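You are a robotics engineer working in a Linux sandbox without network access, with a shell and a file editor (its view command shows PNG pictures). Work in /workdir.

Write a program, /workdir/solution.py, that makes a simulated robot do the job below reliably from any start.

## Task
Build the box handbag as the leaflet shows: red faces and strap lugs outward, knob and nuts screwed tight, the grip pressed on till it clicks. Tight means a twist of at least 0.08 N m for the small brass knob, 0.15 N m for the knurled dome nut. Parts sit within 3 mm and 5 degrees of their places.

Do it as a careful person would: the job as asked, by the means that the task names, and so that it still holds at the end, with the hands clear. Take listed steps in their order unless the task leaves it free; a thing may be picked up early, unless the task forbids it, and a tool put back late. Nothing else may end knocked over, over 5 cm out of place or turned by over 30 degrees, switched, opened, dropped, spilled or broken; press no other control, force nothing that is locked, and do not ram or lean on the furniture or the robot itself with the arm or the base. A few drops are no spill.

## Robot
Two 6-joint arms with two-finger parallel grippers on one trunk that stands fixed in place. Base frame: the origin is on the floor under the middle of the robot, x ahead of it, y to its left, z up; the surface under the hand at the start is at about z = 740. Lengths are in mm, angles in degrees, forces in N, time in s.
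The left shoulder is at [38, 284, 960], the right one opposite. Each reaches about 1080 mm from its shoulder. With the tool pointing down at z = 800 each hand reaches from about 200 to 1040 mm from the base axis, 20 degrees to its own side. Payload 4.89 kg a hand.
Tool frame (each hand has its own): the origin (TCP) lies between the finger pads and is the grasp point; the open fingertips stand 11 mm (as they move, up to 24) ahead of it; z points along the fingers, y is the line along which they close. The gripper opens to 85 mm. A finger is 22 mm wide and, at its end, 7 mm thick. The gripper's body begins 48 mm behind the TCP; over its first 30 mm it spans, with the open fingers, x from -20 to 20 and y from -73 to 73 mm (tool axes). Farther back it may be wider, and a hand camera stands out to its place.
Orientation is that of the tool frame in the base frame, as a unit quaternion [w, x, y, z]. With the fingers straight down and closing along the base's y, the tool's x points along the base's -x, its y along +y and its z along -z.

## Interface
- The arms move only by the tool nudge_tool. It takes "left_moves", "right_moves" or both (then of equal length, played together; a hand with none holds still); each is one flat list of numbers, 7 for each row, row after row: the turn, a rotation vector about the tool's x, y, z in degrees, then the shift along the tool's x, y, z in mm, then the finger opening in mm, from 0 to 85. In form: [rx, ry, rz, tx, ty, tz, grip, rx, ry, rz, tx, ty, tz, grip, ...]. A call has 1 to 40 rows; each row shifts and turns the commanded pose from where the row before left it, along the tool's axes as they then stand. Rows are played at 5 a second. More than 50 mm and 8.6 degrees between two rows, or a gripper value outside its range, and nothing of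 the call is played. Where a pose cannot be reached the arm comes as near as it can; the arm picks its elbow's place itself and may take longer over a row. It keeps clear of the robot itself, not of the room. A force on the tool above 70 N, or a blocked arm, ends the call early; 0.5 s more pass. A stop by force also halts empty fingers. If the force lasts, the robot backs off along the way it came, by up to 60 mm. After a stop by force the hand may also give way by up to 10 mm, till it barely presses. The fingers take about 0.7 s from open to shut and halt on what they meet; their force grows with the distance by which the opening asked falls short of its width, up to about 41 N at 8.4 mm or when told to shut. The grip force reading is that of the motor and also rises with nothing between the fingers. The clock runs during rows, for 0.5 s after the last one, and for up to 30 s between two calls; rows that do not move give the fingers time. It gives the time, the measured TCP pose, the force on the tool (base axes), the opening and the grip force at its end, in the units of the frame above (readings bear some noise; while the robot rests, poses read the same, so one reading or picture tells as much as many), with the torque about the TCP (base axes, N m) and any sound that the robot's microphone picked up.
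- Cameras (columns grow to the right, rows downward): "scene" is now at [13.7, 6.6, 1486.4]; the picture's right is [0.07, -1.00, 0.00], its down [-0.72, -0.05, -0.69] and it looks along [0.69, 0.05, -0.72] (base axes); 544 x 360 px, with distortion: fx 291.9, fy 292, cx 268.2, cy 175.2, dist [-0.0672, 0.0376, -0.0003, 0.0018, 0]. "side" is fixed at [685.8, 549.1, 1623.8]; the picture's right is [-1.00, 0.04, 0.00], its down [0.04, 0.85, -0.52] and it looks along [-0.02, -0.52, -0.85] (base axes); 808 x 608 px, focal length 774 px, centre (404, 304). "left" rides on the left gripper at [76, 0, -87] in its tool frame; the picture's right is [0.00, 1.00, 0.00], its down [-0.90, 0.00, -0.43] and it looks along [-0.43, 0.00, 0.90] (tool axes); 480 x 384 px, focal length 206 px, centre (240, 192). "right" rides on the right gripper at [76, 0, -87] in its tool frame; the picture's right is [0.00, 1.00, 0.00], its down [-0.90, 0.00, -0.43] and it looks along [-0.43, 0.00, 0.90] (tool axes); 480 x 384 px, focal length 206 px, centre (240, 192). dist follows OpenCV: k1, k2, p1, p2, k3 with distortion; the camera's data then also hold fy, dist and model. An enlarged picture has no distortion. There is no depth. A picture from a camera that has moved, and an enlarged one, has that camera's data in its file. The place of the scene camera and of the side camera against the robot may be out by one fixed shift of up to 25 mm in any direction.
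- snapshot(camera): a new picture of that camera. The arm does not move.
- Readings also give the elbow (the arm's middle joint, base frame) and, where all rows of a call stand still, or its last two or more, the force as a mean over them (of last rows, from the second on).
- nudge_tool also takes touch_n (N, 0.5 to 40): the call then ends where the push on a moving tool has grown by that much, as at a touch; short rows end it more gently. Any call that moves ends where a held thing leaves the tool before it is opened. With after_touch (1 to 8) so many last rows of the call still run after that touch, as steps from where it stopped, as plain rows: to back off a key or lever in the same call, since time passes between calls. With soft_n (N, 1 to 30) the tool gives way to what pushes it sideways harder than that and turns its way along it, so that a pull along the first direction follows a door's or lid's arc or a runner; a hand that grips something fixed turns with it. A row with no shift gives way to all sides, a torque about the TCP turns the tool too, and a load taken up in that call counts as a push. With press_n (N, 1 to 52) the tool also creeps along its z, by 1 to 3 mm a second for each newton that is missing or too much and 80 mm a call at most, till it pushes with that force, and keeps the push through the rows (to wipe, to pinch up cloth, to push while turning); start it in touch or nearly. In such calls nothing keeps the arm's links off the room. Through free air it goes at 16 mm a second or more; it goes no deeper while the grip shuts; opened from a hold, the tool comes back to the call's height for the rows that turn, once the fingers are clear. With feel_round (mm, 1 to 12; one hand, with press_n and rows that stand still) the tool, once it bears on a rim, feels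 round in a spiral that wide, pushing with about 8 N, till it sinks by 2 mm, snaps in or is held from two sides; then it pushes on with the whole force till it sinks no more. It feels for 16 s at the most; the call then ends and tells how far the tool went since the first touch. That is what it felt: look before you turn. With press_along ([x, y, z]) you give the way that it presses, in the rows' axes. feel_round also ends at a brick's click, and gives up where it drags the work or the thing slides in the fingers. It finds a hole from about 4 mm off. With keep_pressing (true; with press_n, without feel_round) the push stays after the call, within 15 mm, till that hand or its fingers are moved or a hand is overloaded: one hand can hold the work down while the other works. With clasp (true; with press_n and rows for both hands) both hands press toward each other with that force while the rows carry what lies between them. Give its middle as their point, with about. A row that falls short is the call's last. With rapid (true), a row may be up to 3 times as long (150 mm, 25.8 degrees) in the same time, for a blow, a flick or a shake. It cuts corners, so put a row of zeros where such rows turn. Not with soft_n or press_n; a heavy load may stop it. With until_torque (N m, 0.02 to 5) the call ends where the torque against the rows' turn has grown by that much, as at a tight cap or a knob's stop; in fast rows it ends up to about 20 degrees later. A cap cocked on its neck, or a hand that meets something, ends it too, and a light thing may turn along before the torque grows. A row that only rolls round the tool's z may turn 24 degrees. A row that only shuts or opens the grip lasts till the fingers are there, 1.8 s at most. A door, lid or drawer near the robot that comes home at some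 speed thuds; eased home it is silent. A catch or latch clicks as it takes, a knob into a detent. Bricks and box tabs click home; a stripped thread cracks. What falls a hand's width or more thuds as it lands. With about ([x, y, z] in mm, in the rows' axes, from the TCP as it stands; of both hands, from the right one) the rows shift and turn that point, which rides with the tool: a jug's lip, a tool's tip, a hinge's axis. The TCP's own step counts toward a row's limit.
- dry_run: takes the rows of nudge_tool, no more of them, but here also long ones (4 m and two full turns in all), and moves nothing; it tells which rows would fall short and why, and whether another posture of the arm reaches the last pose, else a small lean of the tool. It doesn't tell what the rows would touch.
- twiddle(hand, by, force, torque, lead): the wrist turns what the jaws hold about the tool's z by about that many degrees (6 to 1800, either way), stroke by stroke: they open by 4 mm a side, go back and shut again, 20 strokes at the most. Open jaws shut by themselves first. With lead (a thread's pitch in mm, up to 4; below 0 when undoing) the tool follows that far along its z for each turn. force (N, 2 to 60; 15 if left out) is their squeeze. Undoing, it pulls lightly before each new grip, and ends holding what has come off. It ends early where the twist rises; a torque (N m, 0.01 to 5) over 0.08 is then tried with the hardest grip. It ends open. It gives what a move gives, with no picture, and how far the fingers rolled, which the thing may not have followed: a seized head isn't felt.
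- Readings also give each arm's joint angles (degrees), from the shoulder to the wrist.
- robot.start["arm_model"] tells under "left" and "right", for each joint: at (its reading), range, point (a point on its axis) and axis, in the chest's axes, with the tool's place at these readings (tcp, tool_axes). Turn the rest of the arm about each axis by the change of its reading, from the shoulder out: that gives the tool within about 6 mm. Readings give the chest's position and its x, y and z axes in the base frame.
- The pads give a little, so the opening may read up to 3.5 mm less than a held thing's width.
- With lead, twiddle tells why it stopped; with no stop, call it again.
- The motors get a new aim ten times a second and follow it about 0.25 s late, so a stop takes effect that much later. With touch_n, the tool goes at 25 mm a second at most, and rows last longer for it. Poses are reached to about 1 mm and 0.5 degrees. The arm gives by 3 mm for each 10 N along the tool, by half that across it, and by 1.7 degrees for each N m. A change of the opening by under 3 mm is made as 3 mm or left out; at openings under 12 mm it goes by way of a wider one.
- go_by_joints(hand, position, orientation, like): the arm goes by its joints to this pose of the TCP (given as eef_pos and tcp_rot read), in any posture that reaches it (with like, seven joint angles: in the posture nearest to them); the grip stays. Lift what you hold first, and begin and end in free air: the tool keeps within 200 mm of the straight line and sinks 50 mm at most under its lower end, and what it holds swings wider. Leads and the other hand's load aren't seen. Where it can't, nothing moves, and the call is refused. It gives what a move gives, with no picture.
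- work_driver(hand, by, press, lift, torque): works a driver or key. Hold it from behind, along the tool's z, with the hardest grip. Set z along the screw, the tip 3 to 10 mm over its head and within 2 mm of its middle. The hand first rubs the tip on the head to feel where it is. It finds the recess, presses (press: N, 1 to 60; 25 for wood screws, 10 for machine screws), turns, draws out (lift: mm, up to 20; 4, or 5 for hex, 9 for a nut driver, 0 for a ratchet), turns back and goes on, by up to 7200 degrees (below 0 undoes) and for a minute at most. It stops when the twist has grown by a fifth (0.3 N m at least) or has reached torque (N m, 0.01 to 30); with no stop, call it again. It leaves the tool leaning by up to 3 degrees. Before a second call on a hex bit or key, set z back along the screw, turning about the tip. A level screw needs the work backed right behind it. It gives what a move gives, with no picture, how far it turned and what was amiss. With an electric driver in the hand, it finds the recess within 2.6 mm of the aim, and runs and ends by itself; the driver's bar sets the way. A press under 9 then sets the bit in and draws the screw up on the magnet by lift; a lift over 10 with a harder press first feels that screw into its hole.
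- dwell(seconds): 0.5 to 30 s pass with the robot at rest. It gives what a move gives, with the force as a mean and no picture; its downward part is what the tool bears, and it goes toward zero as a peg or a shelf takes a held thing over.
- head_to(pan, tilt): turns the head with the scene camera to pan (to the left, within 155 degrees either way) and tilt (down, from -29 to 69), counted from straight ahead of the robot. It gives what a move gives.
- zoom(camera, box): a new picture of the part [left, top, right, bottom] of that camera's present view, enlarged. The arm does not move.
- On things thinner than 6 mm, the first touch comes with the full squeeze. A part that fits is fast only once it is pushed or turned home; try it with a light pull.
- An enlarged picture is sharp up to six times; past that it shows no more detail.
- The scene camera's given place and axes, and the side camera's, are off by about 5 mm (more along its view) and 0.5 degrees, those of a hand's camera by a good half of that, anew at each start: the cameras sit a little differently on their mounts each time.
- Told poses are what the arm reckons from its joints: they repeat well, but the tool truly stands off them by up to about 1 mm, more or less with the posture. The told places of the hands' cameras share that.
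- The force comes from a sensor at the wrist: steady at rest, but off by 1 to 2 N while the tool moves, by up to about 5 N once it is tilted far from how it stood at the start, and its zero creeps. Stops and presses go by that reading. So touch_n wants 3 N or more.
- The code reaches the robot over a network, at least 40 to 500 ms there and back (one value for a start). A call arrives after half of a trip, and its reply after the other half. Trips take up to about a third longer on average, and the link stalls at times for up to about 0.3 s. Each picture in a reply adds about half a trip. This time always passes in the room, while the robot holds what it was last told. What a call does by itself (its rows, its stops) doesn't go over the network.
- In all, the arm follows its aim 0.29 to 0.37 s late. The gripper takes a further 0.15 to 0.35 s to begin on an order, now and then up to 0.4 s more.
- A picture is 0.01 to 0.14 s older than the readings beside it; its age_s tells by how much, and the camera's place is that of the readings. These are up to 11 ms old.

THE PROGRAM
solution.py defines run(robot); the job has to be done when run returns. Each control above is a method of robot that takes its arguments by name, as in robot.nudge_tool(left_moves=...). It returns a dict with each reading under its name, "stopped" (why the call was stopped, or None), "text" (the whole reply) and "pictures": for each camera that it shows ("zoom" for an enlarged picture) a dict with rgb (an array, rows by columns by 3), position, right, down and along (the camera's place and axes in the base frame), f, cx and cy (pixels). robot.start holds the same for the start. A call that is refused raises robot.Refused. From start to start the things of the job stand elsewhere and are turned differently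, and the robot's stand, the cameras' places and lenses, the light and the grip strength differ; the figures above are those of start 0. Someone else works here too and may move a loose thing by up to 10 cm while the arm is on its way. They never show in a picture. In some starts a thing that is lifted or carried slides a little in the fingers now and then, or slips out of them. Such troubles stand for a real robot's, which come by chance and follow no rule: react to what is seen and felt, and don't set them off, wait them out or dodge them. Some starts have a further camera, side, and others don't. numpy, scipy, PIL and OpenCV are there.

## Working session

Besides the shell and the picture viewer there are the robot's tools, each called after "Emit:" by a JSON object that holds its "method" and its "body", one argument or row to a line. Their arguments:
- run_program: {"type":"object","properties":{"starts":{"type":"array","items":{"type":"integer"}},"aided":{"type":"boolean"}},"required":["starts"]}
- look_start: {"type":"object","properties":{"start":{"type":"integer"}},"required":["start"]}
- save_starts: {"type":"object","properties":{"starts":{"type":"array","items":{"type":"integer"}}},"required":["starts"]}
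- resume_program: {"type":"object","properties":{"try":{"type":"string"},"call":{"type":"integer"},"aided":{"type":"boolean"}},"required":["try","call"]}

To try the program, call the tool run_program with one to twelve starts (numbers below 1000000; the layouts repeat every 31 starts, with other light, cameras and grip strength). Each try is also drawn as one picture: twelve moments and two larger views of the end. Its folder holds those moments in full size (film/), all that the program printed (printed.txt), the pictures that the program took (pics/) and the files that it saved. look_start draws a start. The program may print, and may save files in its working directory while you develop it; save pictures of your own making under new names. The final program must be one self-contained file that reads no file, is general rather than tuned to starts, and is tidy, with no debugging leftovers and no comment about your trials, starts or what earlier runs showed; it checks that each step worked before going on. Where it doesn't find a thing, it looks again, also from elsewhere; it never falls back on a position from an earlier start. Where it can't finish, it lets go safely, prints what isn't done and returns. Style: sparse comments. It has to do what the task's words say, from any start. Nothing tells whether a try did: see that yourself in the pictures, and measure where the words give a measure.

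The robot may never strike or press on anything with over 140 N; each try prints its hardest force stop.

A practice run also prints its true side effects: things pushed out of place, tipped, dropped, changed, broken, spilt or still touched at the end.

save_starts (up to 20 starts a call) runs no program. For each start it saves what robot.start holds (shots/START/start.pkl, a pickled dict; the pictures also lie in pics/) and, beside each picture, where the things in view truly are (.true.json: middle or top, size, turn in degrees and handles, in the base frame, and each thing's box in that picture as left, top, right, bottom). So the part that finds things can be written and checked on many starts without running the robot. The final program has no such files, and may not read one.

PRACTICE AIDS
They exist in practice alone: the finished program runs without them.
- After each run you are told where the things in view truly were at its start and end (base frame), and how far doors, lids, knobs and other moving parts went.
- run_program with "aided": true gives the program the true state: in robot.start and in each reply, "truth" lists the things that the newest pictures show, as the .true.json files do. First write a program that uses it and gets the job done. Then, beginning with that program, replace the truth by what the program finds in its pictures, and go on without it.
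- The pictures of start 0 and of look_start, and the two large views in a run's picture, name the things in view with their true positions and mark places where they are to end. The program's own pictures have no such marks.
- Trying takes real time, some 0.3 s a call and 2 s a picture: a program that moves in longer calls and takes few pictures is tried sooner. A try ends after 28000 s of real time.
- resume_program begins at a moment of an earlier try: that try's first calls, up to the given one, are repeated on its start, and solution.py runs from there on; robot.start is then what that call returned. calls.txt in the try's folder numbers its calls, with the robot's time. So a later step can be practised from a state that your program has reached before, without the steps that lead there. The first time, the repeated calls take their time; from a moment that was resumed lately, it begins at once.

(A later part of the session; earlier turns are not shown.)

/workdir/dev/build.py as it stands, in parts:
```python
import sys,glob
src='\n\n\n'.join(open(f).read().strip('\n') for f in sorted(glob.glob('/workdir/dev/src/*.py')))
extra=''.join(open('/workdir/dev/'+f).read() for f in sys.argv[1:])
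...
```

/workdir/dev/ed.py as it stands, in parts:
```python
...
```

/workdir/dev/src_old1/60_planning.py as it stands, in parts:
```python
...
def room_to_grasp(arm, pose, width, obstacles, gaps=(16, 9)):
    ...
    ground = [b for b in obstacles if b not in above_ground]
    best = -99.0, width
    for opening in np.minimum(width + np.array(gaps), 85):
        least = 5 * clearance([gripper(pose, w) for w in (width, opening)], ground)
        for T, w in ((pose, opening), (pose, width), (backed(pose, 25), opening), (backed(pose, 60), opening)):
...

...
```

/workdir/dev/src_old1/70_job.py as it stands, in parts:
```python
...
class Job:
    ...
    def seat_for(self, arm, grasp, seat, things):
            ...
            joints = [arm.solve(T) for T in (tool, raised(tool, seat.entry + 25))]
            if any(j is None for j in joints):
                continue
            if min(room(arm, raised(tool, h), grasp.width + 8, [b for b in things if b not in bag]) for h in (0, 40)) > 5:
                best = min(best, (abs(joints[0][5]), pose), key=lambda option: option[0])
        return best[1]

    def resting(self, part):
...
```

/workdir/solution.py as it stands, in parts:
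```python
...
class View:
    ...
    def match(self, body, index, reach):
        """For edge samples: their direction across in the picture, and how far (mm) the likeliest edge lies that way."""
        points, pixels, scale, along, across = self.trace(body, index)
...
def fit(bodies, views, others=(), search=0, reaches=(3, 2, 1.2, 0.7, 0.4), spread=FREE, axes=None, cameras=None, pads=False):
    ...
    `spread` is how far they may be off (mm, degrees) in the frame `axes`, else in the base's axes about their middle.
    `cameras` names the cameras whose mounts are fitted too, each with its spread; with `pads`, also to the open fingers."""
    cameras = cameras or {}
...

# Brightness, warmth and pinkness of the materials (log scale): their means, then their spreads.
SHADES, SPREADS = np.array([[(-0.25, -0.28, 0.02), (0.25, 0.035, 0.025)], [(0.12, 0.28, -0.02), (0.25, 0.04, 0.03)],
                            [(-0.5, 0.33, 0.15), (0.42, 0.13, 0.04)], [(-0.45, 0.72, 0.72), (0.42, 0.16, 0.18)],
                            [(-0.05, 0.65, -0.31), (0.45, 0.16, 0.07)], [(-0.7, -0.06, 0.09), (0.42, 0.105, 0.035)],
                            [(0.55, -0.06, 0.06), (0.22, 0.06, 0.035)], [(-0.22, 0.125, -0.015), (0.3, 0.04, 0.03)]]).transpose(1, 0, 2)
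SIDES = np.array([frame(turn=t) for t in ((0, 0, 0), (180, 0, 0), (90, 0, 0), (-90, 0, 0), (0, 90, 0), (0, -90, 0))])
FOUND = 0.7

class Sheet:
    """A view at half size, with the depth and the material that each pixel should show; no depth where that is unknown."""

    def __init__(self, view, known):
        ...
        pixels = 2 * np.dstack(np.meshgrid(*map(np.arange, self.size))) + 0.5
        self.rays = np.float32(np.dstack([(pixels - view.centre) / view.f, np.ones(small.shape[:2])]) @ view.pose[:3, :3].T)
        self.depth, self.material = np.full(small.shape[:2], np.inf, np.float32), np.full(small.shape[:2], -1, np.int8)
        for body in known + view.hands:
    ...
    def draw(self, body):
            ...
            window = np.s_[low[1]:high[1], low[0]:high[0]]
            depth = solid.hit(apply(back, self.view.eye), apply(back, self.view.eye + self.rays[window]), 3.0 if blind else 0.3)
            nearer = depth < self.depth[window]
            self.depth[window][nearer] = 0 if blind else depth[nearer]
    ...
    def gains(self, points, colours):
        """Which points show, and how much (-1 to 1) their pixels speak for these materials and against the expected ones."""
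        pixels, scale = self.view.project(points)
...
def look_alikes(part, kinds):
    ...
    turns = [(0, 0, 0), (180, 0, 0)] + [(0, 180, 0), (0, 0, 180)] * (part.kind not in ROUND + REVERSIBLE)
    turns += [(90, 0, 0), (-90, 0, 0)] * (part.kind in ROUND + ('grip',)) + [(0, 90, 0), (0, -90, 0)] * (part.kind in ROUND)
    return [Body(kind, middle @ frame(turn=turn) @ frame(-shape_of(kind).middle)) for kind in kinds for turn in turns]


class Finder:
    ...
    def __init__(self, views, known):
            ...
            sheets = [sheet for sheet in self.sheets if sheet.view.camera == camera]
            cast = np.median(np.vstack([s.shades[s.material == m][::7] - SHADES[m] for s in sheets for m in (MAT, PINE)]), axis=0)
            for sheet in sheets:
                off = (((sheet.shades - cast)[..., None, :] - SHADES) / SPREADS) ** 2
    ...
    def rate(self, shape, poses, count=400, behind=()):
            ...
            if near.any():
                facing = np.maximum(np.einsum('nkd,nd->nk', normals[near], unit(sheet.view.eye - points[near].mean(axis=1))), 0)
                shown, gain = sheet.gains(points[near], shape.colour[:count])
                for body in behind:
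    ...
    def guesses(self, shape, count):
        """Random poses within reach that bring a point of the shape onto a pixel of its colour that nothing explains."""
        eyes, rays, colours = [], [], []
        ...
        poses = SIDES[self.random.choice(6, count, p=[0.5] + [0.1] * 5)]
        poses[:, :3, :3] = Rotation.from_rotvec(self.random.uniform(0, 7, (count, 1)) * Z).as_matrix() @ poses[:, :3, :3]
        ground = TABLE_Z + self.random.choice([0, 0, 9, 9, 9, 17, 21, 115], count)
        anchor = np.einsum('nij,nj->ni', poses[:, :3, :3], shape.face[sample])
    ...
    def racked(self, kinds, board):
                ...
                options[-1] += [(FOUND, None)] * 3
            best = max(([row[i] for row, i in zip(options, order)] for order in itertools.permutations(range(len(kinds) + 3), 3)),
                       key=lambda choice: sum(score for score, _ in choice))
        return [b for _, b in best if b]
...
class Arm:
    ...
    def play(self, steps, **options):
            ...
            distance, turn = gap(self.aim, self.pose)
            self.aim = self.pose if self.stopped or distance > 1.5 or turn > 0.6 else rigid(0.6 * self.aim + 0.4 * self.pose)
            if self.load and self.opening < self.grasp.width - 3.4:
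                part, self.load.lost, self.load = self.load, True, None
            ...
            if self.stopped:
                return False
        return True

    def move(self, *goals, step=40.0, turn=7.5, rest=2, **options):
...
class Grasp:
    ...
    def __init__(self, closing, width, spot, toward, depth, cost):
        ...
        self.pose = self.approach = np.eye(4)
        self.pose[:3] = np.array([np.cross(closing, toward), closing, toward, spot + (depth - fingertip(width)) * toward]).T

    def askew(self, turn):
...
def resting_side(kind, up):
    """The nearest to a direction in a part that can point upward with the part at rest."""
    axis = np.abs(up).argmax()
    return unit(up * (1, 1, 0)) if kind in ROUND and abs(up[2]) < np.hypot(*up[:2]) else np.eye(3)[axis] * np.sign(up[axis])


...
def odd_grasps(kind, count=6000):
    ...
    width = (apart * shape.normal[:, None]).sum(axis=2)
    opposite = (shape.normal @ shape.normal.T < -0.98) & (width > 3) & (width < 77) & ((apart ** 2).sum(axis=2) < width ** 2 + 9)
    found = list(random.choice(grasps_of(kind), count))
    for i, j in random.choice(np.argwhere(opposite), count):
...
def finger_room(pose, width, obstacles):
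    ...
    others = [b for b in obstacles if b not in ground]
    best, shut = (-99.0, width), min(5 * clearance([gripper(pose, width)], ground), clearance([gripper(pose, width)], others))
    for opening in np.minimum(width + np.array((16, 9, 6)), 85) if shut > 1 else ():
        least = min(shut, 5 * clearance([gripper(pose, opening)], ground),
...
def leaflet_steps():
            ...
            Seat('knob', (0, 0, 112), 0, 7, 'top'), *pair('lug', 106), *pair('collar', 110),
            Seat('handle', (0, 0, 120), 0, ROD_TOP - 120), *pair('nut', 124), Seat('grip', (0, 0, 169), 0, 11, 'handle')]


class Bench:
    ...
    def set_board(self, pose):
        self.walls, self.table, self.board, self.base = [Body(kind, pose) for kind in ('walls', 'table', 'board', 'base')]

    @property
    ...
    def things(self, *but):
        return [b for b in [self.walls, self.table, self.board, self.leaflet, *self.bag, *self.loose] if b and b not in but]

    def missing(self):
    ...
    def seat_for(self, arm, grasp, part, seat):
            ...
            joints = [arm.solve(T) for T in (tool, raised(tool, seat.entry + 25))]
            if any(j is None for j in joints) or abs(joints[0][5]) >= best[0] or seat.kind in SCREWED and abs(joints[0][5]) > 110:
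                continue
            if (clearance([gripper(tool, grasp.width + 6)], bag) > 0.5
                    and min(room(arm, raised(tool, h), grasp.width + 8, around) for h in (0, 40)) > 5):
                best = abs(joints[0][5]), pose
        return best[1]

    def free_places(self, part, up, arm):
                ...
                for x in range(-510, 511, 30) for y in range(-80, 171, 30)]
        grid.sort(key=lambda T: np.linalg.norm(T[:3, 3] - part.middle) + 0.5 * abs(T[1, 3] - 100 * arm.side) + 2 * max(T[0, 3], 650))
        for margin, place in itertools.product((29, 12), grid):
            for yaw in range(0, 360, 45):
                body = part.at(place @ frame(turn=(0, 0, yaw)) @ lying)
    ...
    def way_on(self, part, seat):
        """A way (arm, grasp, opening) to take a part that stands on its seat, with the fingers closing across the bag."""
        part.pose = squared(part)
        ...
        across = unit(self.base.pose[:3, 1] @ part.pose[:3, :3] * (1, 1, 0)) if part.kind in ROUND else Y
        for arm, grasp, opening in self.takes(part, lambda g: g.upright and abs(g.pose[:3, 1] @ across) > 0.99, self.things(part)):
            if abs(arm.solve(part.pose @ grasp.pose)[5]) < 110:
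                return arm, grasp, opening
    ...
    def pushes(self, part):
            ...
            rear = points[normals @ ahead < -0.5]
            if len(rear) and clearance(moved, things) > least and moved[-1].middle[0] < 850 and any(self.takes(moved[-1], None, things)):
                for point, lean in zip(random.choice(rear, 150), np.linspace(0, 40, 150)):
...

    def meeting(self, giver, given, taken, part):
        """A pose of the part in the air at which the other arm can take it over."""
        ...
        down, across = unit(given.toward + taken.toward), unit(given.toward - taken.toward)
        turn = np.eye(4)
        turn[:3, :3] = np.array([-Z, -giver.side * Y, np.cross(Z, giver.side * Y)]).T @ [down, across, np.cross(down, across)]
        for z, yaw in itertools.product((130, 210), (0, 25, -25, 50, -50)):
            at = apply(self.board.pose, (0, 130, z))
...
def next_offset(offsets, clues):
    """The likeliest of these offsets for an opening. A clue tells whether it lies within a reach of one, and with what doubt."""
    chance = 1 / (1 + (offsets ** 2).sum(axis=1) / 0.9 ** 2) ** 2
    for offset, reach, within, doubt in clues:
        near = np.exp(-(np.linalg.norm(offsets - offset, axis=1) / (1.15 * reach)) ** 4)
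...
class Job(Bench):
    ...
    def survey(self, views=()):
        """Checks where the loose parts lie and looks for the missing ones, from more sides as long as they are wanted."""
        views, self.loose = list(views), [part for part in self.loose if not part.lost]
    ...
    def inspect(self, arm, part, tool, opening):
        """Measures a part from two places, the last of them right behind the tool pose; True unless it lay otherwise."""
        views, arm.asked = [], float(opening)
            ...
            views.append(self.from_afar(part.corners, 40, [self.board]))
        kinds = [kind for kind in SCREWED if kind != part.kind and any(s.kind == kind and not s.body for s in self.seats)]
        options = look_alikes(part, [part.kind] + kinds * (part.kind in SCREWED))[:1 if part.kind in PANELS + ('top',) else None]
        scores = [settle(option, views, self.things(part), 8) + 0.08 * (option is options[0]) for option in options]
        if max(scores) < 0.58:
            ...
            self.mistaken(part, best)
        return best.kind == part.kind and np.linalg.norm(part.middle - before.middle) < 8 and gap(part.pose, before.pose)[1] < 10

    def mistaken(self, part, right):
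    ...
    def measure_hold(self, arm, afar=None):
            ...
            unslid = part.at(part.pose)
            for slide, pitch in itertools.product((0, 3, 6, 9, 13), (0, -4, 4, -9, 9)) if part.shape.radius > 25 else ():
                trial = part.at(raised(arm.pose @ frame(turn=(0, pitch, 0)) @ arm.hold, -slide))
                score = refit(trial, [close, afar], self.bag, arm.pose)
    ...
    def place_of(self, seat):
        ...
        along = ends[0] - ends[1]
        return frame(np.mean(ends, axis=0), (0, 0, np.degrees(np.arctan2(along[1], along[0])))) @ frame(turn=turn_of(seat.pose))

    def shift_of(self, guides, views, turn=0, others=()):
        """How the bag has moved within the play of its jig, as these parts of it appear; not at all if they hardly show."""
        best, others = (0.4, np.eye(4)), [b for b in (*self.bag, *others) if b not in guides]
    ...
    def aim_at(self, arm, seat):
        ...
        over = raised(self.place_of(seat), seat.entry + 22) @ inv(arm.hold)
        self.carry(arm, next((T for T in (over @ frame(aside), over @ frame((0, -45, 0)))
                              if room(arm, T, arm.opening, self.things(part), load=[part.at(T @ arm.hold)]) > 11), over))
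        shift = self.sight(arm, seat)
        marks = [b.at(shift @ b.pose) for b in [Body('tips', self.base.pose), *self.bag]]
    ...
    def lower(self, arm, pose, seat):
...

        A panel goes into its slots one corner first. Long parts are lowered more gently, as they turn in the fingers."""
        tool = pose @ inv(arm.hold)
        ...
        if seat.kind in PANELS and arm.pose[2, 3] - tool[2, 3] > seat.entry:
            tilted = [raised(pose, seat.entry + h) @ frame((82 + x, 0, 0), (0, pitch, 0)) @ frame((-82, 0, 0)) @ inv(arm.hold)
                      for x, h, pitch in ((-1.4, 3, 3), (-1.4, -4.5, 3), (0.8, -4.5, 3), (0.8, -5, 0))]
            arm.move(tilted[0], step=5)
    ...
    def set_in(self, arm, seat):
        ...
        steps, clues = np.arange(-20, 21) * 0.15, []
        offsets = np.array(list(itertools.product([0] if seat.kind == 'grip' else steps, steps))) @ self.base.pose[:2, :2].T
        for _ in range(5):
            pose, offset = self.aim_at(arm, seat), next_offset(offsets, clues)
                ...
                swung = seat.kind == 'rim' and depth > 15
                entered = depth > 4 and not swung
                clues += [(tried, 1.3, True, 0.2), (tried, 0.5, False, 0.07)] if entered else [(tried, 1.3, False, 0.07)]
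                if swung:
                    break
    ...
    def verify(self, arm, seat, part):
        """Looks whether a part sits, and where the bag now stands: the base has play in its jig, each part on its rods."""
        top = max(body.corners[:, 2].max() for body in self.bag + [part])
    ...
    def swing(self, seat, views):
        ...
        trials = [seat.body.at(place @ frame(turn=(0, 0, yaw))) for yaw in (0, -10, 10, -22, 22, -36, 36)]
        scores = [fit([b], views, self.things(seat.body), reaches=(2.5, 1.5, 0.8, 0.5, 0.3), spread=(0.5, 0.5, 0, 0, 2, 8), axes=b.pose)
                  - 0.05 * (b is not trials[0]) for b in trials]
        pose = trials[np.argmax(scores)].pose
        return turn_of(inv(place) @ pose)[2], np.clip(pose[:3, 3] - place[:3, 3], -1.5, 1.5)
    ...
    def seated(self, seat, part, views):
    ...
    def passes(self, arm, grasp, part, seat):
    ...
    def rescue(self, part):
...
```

```bash
cd /workdir; rm -rf dev/src_prewrap; cp -r dev/src dev/src_prewrap; python3 - <<'E'
exec(open('dev/ed.py').read())
sub(V,'''"""For edge samples: their direction across in the picture, and how far (mm) the likeliest edge lies that way."""''','''"""For edge samples: the way across them in the picture, and how far (mm) the likeliest edge lies that way."""''')
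sub(V,'''`cameras` names the cameras whose mounts are fitted too, each with its spread; with `pads`, also to the open fingers."""''','''`cameras` names cameras whose mounts are fitted too, each with its spread; with `pads`, also to the open fingers."""''')
between(F,'# Brightness, warmth','SIDES =','''# Brightness, warmth and pinkness of the materials (log scale): their means, then their spreads.
SHADES, SPREADS = np.array([
    [(-0.25, -0.28, 0.02), (0.25, 0.035, 0.025)], [(0.12, 0.28, -0.02), (0.25, 0.04, 0.03)],
    [(-0.5, 0.33, 0.15), (0.42, 0.13, 0.04)], [(-0.45, 0.72, 0.72), (0.42, 0.16, 0.18)],
    [(-0.05, 0.65, -0.31), (0.45, 0.16, 0.07)], [(-0.7, -0.06, 0.09), (0.42, 0.105, 0.035)],
    [(0.55, -0.06, 0.06), (0.22, 0.06, 0.035)], [(-0.22, 0.125, -0.015), (0.3, 0.04, 0.03)]]).transpose(1, 0, 2)
''')
sub(F,'''"""A view at half size, with the depth and the material that each pixel should show; no depth where that is unknown."""''','''"""A view at half size, with the depth and material that each pixel should show; no depth where that is unknown."""''')
sub(F,'''        self.rays = np.float32(np.dstack([(pixels - view.centre) / view.f, np.ones(small.shape[:2])]) @ view.pose[:3, :3].T)
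''','''        rays = np.dstack([(pixels - view.centre) / view.f, np.ones(small.shape[:2])])
        self.rays = np.float32(rays @ view.pose[:3, :3].T)
''')
sub(F,'''            depth = solid.hit(apply(back, self.view.eye), apply(back, self.view.eye + self.rays[window]), 3.0 if blind else 0.3)
''','''            ends = apply(back, self.view.eye + self.rays[window])
            depth = solid.hit(apply(back, self.view.eye), ends, 3.0 if blind else 0.3)
''')
sub(F,'''"""Which points show, and how much (-1 to 1) their pixels speak for these materials and against the expected ones."""''','''"""Which points show, and how much (-1 to 1) their pixels speak for these materials, not the expected ones."""''')
sub(F,'''    turns += [(90, 0, 0), (-90, 0, 0)] * (part.kind in ROUND + ('grip',)) + [(0, 90, 0), (0, -90, 0)] * (part.kind in ROUND)
''','''    turns += [(90, 0, 0), (-90, 0, 0)] * (part.kind in ROUND + ('grip',))
    turns += [(0, 90, 0), (0, -90, 0)] * (part.kind in ROUND)
''')
sub(F,'''            cast = np.median(np.vstack([s.shades[s.material == m][::7] - SHADES[m] for s in sheets for m in (MAT, PINE)]), axis=0)
''','''            casts = [s.shades[s.material == m][::7] - SHADES[m] for s in sheets for m in (MAT, PINE)]
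            cast = np.median(np.vstack(casts), axis=0)
''')
sub(F,'''                facing = np.maximum(np.einsum('nkd,nd->nk', normals[near], unit(sheet.view.eye - points[near].mean(axis=1))), 0)
''','''                sight = unit(sheet.view.eye - points[near].mean(axis=1))
                facing = np.maximum(np.einsum('nkd,nd->nk', normals[near], sight), 0)
''')
sub(F,'''"""Random poses within reach that bring a point of the shape onto a pixel of its colour that nothing explains."""''','''"""Random poses within reach that bring a point of the shape onto an unexplained pixel of its colour."""''')
sub(F,'''        poses[:, :3, :3] = Rotation.from_rotvec(self.random.uniform(0, 7, (count, 1)) * Z).as_matrix() @ poses[:, :3, :3]
''','''        yaws = Rotation.from_rotvec(self.random.uniform(0, 7, (count, 1)) * Z).as_matrix()
        poses[:, :3, :3] = yaws @ poses[:, :3, :3]
''')
sub(F,'''            best = max(([row[i] for row, i in zip(options, order)] for order in itertools.permutations(range(len(kinds) + 3), 3)),
''','''            orders = itertools.permutations(range(len(kinds) + 3), 3)
            best = max(([row[i] for row, i in zip(options, order)] for order in orders),
''')
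sub(A,'''            self.aim = self.pose if self.stopped or distance > 1.5 or turn > 0.6 else rigid(0.6 * self.aim + 0.4 * self.pose)
''','''            astray = self.stopped or distance > 1.5 or turn > 0.6
            self.aim = self.pose if astray else rigid(0.6 * self.aim + 0.4 * self.pose)
''')
sub(P,'''        self.pose[:3] = np.array([np.cross(closing, toward), closing, toward, spot + (depth - fingertip(width)) * toward]).T
''','''        origin = spot + (depth - fingertip(width)) * toward
        self.pose[:3] = np.array([np.cross(closing, toward), closing, toward, origin]).T
''')
sub(P,'''    axis = np.abs(up).argmax()
    return unit(up * (1, 1, 0)) if kind in ROUND and abs(up[2]) < np.hypot(*up[:2]) else np.eye(3)[axis] * np.sign(up[axis])
''','''    if kind in ROUND and abs(up[2]) < np.hypot(*up[:2]):
        return unit(up * (1, 1, 0))
    axis = np.abs(up).argmax()
    return np.eye(3)[axis] * np.sign(up[axis])
''')
sub(P,'''    opposite = (shape.normal @ shape.normal.T < -0.98) & (width > 3) & (width < 77) & ((apart ** 2).sum(axis=2) < width ** 2 + 9)
''','''    opposite = (shape.normal @ shape.normal.T < -0.98) & ((apart ** 2).sum(axis=2) < width ** 2 + 9)
    opposite &= (width > 3) & (width < 77)
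''')
sub(P,'''    best, shut = (-99.0, width), min(5 * clearance([gripper(pose, width)], ground), clearance([gripper(pose, width)], others))
''','''    best = -99.0, width
    shut = min(5 * clearance([gripper(pose, width)], ground), clearance([gripper(pose, width)], others))
''')
sub(P,''' *pair('nut', 124), Seat('grip',''',''' *pair('nut', 124),
            Seat('grip',''')
sub(P,'''        self.walls, self.table, self.board, self.base = [Body(kind, pose) for kind in ('walls', 'table', 'board', 'base')]
''','''        self.walls, self.table, self.board, self.base = [Body(k, pose) for k in ('walls', 'table', 'board', 'base')]
''')
sub(P,'''        return [b for b in [self.walls, self.table, self.board, self.leaflet, *self.bag, *self.loose] if b and b not in but]
''','''        bodies = [self.walls, self.table, self.board, self.leaflet, *self.bag, *self.loose]
        return [b for b in bodies if b and b not in but]
''')
sub(P,'''            if any(j is None for j in joints) or abs(joints[0][5]) >= best[0] or seat.kind in SCREWED and abs(joints[0][5]) > 110:
                continue
''','''            if any(j is None for j in joints):
                continue
            roll = abs(joints[0][5])
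            if roll >= best[0] or seat.kind in SCREWED and roll > 110:
                continue
''')
sub(P,"                best = abs(joints[0][5]), pose\n","                best = roll, pose\n")
sub(P,'''        grid.sort(key=lambda T: np.linalg.norm(T[:3, 3] - part.middle) + 0.5 * abs(T[1, 3] - 100 * arm.side) + 2 * max(T[0, 3], 650))
''','''        grid.sort(key=lambda T: np.linalg.norm(T[:3, 3] - part.middle) + 0.5 * abs(T[1, 3] - 100 * arm.side)
                  + 2 * max(T[0, 3], 650))
''')
sub(P,'''"""A way (arm, grasp, opening) to take a part that stands on its seat, with the fingers closing across the bag."""''','''"""A way (arm, grasp, opening) to take a part that stands on its seat, the fingers closing across the bag."""''')
sub(P,'''        for arm, grasp, opening in self.takes(part, lambda g: g.upright and abs(g.pose[:3, 1] @ across) > 0.99, self.things(part)):
''','''        ways = self.takes(part, lambda g: g.upright and abs(g.pose[:3, 1] @ across) > 0.99, self.things(part))
        for arm, grasp, opening in ways:
''')
between(P,'''            if len(rear) and clearance(moved''','''    def meeting''','''            if not (len(rear) and clearance(moved, things) > least and moved[-1].middle[0] < 850
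                    and any(self.takes(moved[-1], None, things))):
                continue
            for point, lean in zip(random.choice(rear, 150), np.linspace(0, 40, 150)):
                tip = point - 18 * ahead - 3 * Z
                tool = backed(pointing(tip, random.uniform(0, 360), (*random.uniform(-lean, lean, 2), 0)), fingertip(0))
                coming = [gripper(backed(tool, d), 0) for d in (0, 25, 60)]
                pushing = [gripper(frame(d * ahead) @ tool, 0) for d in range(0, length + 11, 15)]
                if clearance(coming, things + [part]) > 1.5 and clearance(pushing, things) > 1.5:
                    yield from ((arm, tool, (length + 10) * ahead) for arm in self.arms
                                if all(reaches(arm, frame(d * ahead) @ tool, things) for d in (0, length + 10)))

''')
sub(P,'''        turn = np.eye(4)
        turn[:3, :3] = np.array([-Z, -giver.side * Y, np.cross(Z, giver.side * Y)]).T @ [down, across, np.cross(down, across)]
''','''        turn, wanted = np.eye(4), np.array([-Z, -giver.side * Y, np.cross(Z, giver.side * Y)])
        turn[:3, :3] = wanted.T @ [down, across, np.cross(down, across)]
''')
sub(J,'''    """The likeliest of these offsets for an opening. A clue tells whether it lies within a reach of one, and with what doubt."""''','''    """The likeliest of these offsets for an opening.

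    A clue tells whether it lies within a reach of one of them, and with what doubt."""''')
sub(J,'''"""Checks where the loose parts lie and looks for the missing ones, from more sides as long as they are wanted."""''','''"""Checks where the loose parts lie and looks for the missing ones, from more sides while they are wanted."""''')
sub(J,'''"""Measures a part from two places, the last of them right behind the tool pose; True unless it lay otherwise."""''','''"""Measures a part from two places, the last one right behind the tool pose; True unless it lay otherwise."""''')
between(J,'''        kinds = [kind for kind in SCREWED if kind != part.kind''','''        scores = [settle(option''','''        kinds = [k for k in SCREWED if k != part.kind and any(s.kind == k and not s.body for s in self.seats)]
        options = look_alikes(part, [part.kind] + kinds * (part.kind in SCREWED))
        options = options[:1] if part.kind in PANELS + ('top',) else options
''')
sub(J,'''        return best.kind == part.kind and np.linalg.norm(part.middle - before.middle) < 8 and gap(part.pose, before.pose)[1] < 10
''','''            return False
        return np.linalg.norm(part.middle - before.middle) < 8 and gap(part.pose, before.pose)[1] < 10
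''')
sub(J,'''            for slide, pitch in itertools.product((0, 3, 6, 9, 13), (0, -4, 4, -9, 9)) if part.shape.radius > 25 else ():
''','''            slides = (0, 3, 6, 9, 13) if part.shape.radius > 25 else ()
            for slide, pitch in itertools.product(slides, (0, -4, 4, -9, 9)):
''')
sub(J,'''        return frame(np.mean(ends, axis=0), (0, 0, np.degrees(np.arctan2(along[1], along[0])))) @ frame(turn=turn_of(seat.pose))
''','''        yaw = np.degrees(np.arctan2(along[1], along[0]))
        return frame(np.mean(ends, axis=0), (0, 0, yaw)) @ frame(turn=turn_of(seat.pose))
''')
sub(J,'''"""How the bag has moved within the play of its jig, as these parts of it appear; not at all if they hardly show."""''','''"""How the bag has moved in the play of its jig, as these parts of it appear; not at all if they hardly show."""''')
sub(J,'''        self.carry(arm, next((T for T in (over @ frame(aside), over @ frame((0, -45, 0)))
                              if room(arm, T, arm.opening, self.things(part), load=[part.at(T @ arm.hold)]) > 11), over))
''','''        free = (T for T in (over @ frame(aside), over @ frame((0, -45, 0)))
                if room(arm, T, arm.opening, self.things(part), load=[part.at(T @ arm.hold)]) > 11)
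        self.carry(arm, next(free, over))
''')
sub(J,'''A panel goes into its slots one corner first. Long parts are lowered more gently, as they turn in the fingers."""''','''A panel goes into its slots one corner first. Long parts go more gently, as they turn in the fingers."""''')
sub(J,'''            tilted = [raised(pose, seat.entry + h) @ frame((82 + x, 0, 0), (0, pitch, 0)) @ frame((-82, 0, 0)) @ inv(arm.hold)
''','''            from_corner = frame((-82, 0, 0)) @ inv(arm.hold)
            tilted = [raised(pose, seat.entry + h) @ frame((82 + x, 0, 0), (0, pitch, 0)) @ from_corner
''')
sub(J,'''        offsets = np.array(list(itertools.product([0] if seat.kind == 'grip' else steps, steps))) @ self.base.pose[:2, :2].T
''','''        grid = list(itertools.product([0] if seat.kind == 'grip' else steps, steps))
        offsets = np.array(grid) @ self.base.pose[:2, :2].T
''')
sub(J,'''                entered = depth > 4 and not swung
                clues += [(tried, 1.3, True, 0.2), (tried, 0.5, False, 0.07)] if entered else [(tried, 1.3, False, 0.07)]
''','''                if depth > 4 and not swung:
                    clues += [(tried, 1.3, True, 0.2), (tried, 0.5, False, 0.07)]
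                else:
                    clues.append((tried, 1.3, False, 0.07))
''')
sub(J,'''"""Looks whether a part sits, and where the bag now stands: the base has play in its jig, each part on its rods."""''','''"""Looks whether a part sits, and where the bag now stands: the base has play in its jig, parts on the rods."""''')
sub(J,'''        scores = [fit([b], views, self.things(seat.body), reaches=(2.5, 1.5, 0.8, 0.5, 0.3), spread=(0.5, 0.5, 0, 0, 2, 8), axes=b.pose)
                  - 0.05 * (b is not trials[0]) for b in trials]
''','''        options = dict(others=self.things(seat.body), reaches=(2.5, 1.5, 0.8, 0.5, 0.3), spread=(0.5, 0.5, 0, 0, 2, 8))
        scores = [fit([b], views, axes=b.pose, **options) - 0.05 * (b is not trials[0]) for b in trials]
''')
sub(J,'''"""Counts a part as built in if the views show it in its seat, or if it was felt to be fast and they leave that open."""''','''"""Counts a part as built in if the views show it in its seat, or leave that open and it was felt to be fast."""''')
sub(J,'''        for taken in sorted(choice, key=lambda g: g.cost + 10 * (not g.upright) + abs(angle(g.toward, grasp.toward) - 90) / 10):
''','''        choice.sort(key=lambda g: g.cost + 10 * (not g.upright) + abs(angle(g.toward, grasp.toward) - 90) / 10)
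        for taken in choice:
''')
sub(J,'''        for depth, wanted in itertools.product(range(detours), (lambda g: abs(g.toward[2]) < 0.72, lambda g: g.toward[2] > 0.72)):
''','''        from_side, from_below = (lambda g: abs(g.toward[2]) < 0.72), (lambda g: g.toward[2] > 0.72)
        for depth, wanted in itertools.product(range(detours), (from_side, from_below)):
''')
sub(J,'''        for arm, grasp, opening in itertools.islice(self.takes(part, None, self.things(part), odd_grasps(part.kind)), 30):
''','''        ways = self.takes(part, None, self.things(part), odd_grasps(part.kind))
        for arm, grasp, opening in itertools.islice(ways, 30):
''')
import glob,tokenize,io
LIM=120
def wrap(line):
    toks=[]
    try:
        for t in tokenize.generate_tokens(io.StringIO(line.lstrip()+'\n').readline): toks.append(t)
    except Exception: pass
    ind=len(line)-len(line.lstrip()); stack=[]; opts=[]
    for k,t in enumerate(toks):
        c=t.start[1]+ind
        if t.type==tokenize.OP and t.string in '([{': stack.append(c+1)
        elif t.type==tokenize.OP and t.string in ')]}':
            if stack: stack.pop()
        elif stack:
            if t.string==',': opts.append((len(stack),0,c+1,stack[-1]))
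            elif t.string in('for','if','and','or'): opts.append((len(stack),-1,c-1,stack[-1]))
    good=[o for o in opts if o[2]<=LIM and o[3]+len(line[o[2]:].strip())<=LIM and len(line[o[2]:].strip())>8]
    if not good: return None
    d,_,c,col=min(good,key=lambda o:(o[0],o[1],-o[2]))
    return line[:c].rstrip()+'\n'+' '*col+line[c:].strip()
for f in sorted(glob.glob('/workdir/dev/src/*.py')):
    src=open(f).read(); out=[]
    for l in src.split('\n'):
        if len(l)>LIM:
            w=None if '"""' in l else wrap(l)
            print('----\n'+(w or 'MANUAL '+f[-14:]+'\n'+l)); l=w or l
        out.append(l)
    open(f,'w').write('\n'.join(out))
E
python3 dev/build.py; python3 -c "import solution"; awk 'length>120' solution.py | wc -l; cat dev/mock.py | head -80
```

```text
----
    return stack(*[(outline(length - 2 * a, width - 2 * a, radius - a), z) for a, b in insets
                   for z in (z0 + b, z1 - b)])
----
        wires = np.vstack([np.linspace(a, b, 2 + int(np.linalg.norm(b - a) / 3)) for s in solids
                           for a, b, *_ in s.edges])
----
                 + [Solid(lathe([(2.95, 16), (2.95, ROD_TOP - 2)], x), BRASS, creases=False)
                    for x in (-ROD_X, ROD_X)], step=2)
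----
    solids = [Solid(prism(outline(15.3, 58, 2, 2.15), 0, 82), WALNUT),
              Solid(box((9.8, 10.2), (-22, 22), (6.4, 75.6)), RED)]
----
    back = stack((outline(56, 18, 2), 11.3), (outline(56, 18, 2), 14), (outline(55, 17, 1.5), 15.4),
                 (outline(52, 14, 0.5), 16))
----
        slope = sum(cv2.remap(s, places, None, cv2.INTER_LINEAR) * across[some, k, None, None]
                    for k, s in enumerate(slopes))
----
def fit(bodies, views, others=(), search=0, reaches=(3, 2, 1.2, 0.7, 0.4), spread=FREE, axes=None, cameras=None,
        pads=False):
----
            pairs = [(body, view) for view in views
                     for body in bodies + [Body('pads', view.hands[0].pose) for _ in range(pads)]]
----
                options.append([max(((self.judge(b, neighbours), b) for b in pair), key=lambda o: o[0])
                                for pair in panels])
----
    return [(Y, 4, spots((0, 20, -20), 0, z), (depth,)),
            (Z, height, spots((40, -40, 60, -60, 15, -15), 0, height / 2), (0.8,))]
----
        hands = (gripper(self.pose, max(self.width - 4, 0)), gripper(self.pose, self.width + 4),
                 gripper(self.approach, opening))
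----
            found += [Grasp(sign * closing, width, np.array(spot), toward, depth,
                            2 * i + 3 * j + 6 * k * (kind not in ROUND))
----
        views = [arm.look(apply(self.base.pose, box((x - 30, x + 30), (-30, 30), (80, ROD_TOP))), 5)
                 for x in (-ROD_X, ROD_X)]
----
        scores = [fit([b], views, self.things(part), reaches=(2, 1.2, 0.7, 0.5), spread=(2, 2, 2, 2, 2, 2))
                  for b in trials]
----
        return [b for b in self.loose if b is not part
                and clearance(lifted, [b]) < min(-1.5, clearance([part], [b]) - 0.5)]
----
        parts = sorted((p for p in self.loose if p.kind == seat.kind),
                       key=lambda p: gap(p.pose, self.place_of(seat))[0])
0
exec(open('/workdir/dev/off.py').read())
class Mock:
    """kinematic stand-in; pictures are grey"""
    class Refused(Exception): pass
    def __init__(s, run):
        s.start=pickle.load(open(rundir(run)+'/start.pkl','rb')); s.say=lambda k:''; s.job=None; s.width={'left':85,'right':85}; s.held=None
    def reply(s,text=''):
        out={'stopped':None,'text':text}
        for a in s.job.arms:
            T=s.T[a.name]; q=Rotation.from_matrix(T[:3,:3]).as_quat(); j=a.solve(T,a.joints); j=a.joints if j is None else j
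            J=np.zeros(7); J[a.moving]=j
            out.update({a.name+'_tcp_rot':[q[3],*q[:3]],a.name+'_eef_pos':T[:3,3],a.name+'_joint angles':J,a.name+'_width':s.width[a.name],a.name+'_wrist_force':[0,0,0],a.name+'_wrist_torque':[0,0,0]})
        return out
    def nudge_tool(s,**k):
        for h in ('left','right'):
            if h+'_moves' in k:
                R=np.array(k[h+'_moves']).reshape(-1,7)
                for r in R:
                    lim=24 if np.abs(r[[0,1,3,4,5]]).max()<1e-6 else 8.6
                    if np.linalg.norm(r[:3])>lim or np.linalg.norm(r[3:6])>50: raise s.Refused('row %s'%r)
                    s.T[h]=s.T[h]@frame(r[3:6],r[:3])
                s.width[h]=max(R[-1,6],s.held or 0)
                print('nudge',h,len(R),{a:b for a,b in k.items() if 'moves' not in a},six(s.T[h]),R[-1,6])
        return s.reply(s.say(k))
    def twiddle(s,**k):
        s.T[k['hand']]=s.T[k['hand']]@frame(turn=(0.3,0.2,k['by']%170)); print('twiddle',k); return s.reply(s.say(k))
    def zoom(s,camera,box):
        if camera=='scene': P=s.job.head.lens['pose']
        else: a=[a for a in s.job.arms if a.name==camera][0]; P=s.T[camera]@a.mount
        return {'pictures':{'zoom':dict(rgb=np.random.randint(100,110,(384,480,3),np.uint8),position=P[:3,3],right=P[:3,0],down=P[:3,1],along=P[:3,2],f=300,cx=240,cy=192)}}
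def resume(run,call):
    S=pickle.load(open(rundir(run)+'/states.pkl','rb'))[call]; r=Mock(run); job=r.job=Job(r); r.T={a.name:a.pose.copy() for a in job.arms}
    job.set_board(S['board']); job.base,job.leaflet=[Body(k,S[k]) for k in('base','leaflet')]; job.loose=[Body(*b) for b in S['loose']]
    for s,(pose,at) in zip(job.seats,S['built']): s.pose,s.body=pose,None if at is None else Body(s.kind,at)
    return r,job
```

```bash
cd /workdir; export OMP_NUM_THREADS=1 OPENBLAS_NUM_THREADS=1; diff <(cat dev/src_prewrap/*.py) <(cat dev/src/*.py) | grep -c '^>' ; python3 - <<'E'
import symtable,builtins,solution
def walk(t):
    for s in t.get_symbols():
        if s.is_global() and s.is_referenced() and not hasattr(solution,s.get_name()) and not hasattr(builtins,s.get_name()): print('undefined',t.get_name(),s.get_name())
    for c in t.get_children(): walk(c)
walk(symtable.symtable(open('solution.py').read(),'s','exec'))
E
cat > /tmp/m9.py <<'E'
exec(open('/workdir/dev/mock.py').read())
import time
S=pickle.load(open(rundir('024_start0')+'/states.pkl','rb')); ks=sorted(S)
r,job=resume('024_start0',ks[0])
for seat in job.seats:
    p=[b for b in job.loose if b.kind==seat.kind][0]; t=time.time()
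    if seat.kind in('end','divider'):
        st=job.plan(p,seat,job.things(p)); print(seat.kind,[s.func.__name__ for s in st],round(time.time()-t,1))
p=[b for b in job.loose if b.kind=='lug'][0]
t=time.time(); st=job.shove(p); print('shove',st and len(st),time.time()-t); st[0]()
t=time.time(); st=job.rescue(p); print('rescue',st and len(st),time.time()-t)
r,job=resume('024_start9',sorted(pickle.load(open(rundir('024_start9')+'/states.pkl','rb')))[0])
p=[b for b in job.loose if b.kind=='badge'][0]; p.pose=job.board.pose@frame((150,120,2),(90,0,0))@frame((0,0,-38)); job.loose=[p]
t=time.time(); st=job.plan(p,job.seats[3],job.things(p)); print([s.func.__name__ for s in st],time.time()-t)
E
python3 /tmp/m9.py; python3 dev/det.py 024_start3:4 024_start0:0
```

```text
132
undefined top t
end ['take', 'mount'] 0.1
end ['take', 'mount'] 0.0
divider ['take', 'mount'] 0.1
shove 2 3.7993526458740234
nudge right 10 {} [ 380. -410. 1100.   -0.  180.   -0.] 85.0
nudge left 13 {} [ 691.59   41.84  837.9  -102.87  136.8    35.57] 0.0
nudge left 3 {} [ 685.7    54.82  805.94 -102.87  136.8    35.57] 0.0
nudge left 8 {'touch_n': 5} [ 680.65   65.95  778.54 -102.87  136.8    35.57] 0.0
nudge left 16 {'touch_n': 8} [ 633.04   38.42  778.54 -102.87  136.8    35.57] 0.0
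nudge left 7 {} [ 643.98   14.31  837.9  -102.87  136.8    35.57] 0.0
rescue 2 1.6877706050872803
['take', 'hand_over', 'mount'] 0.07405614852905273
024_start3 9s 427 MB missing [] collar[497, 71, 749]t90
024_start0 80s 427 MB missing [] 
```

```bash
cd /workdir; python3 dev/build.py; rm -rf dev/src_025; cp -r dev/src dev/src_025; md5sum solution.py; free -m
```

```text
f87da9bee4450a49f35fa1e5f48df430  solution.py
               total        used        free      shared  buff/cache   available
Mem:            3984         372        3442          13         411        3612
Swap:              0           0           0
```

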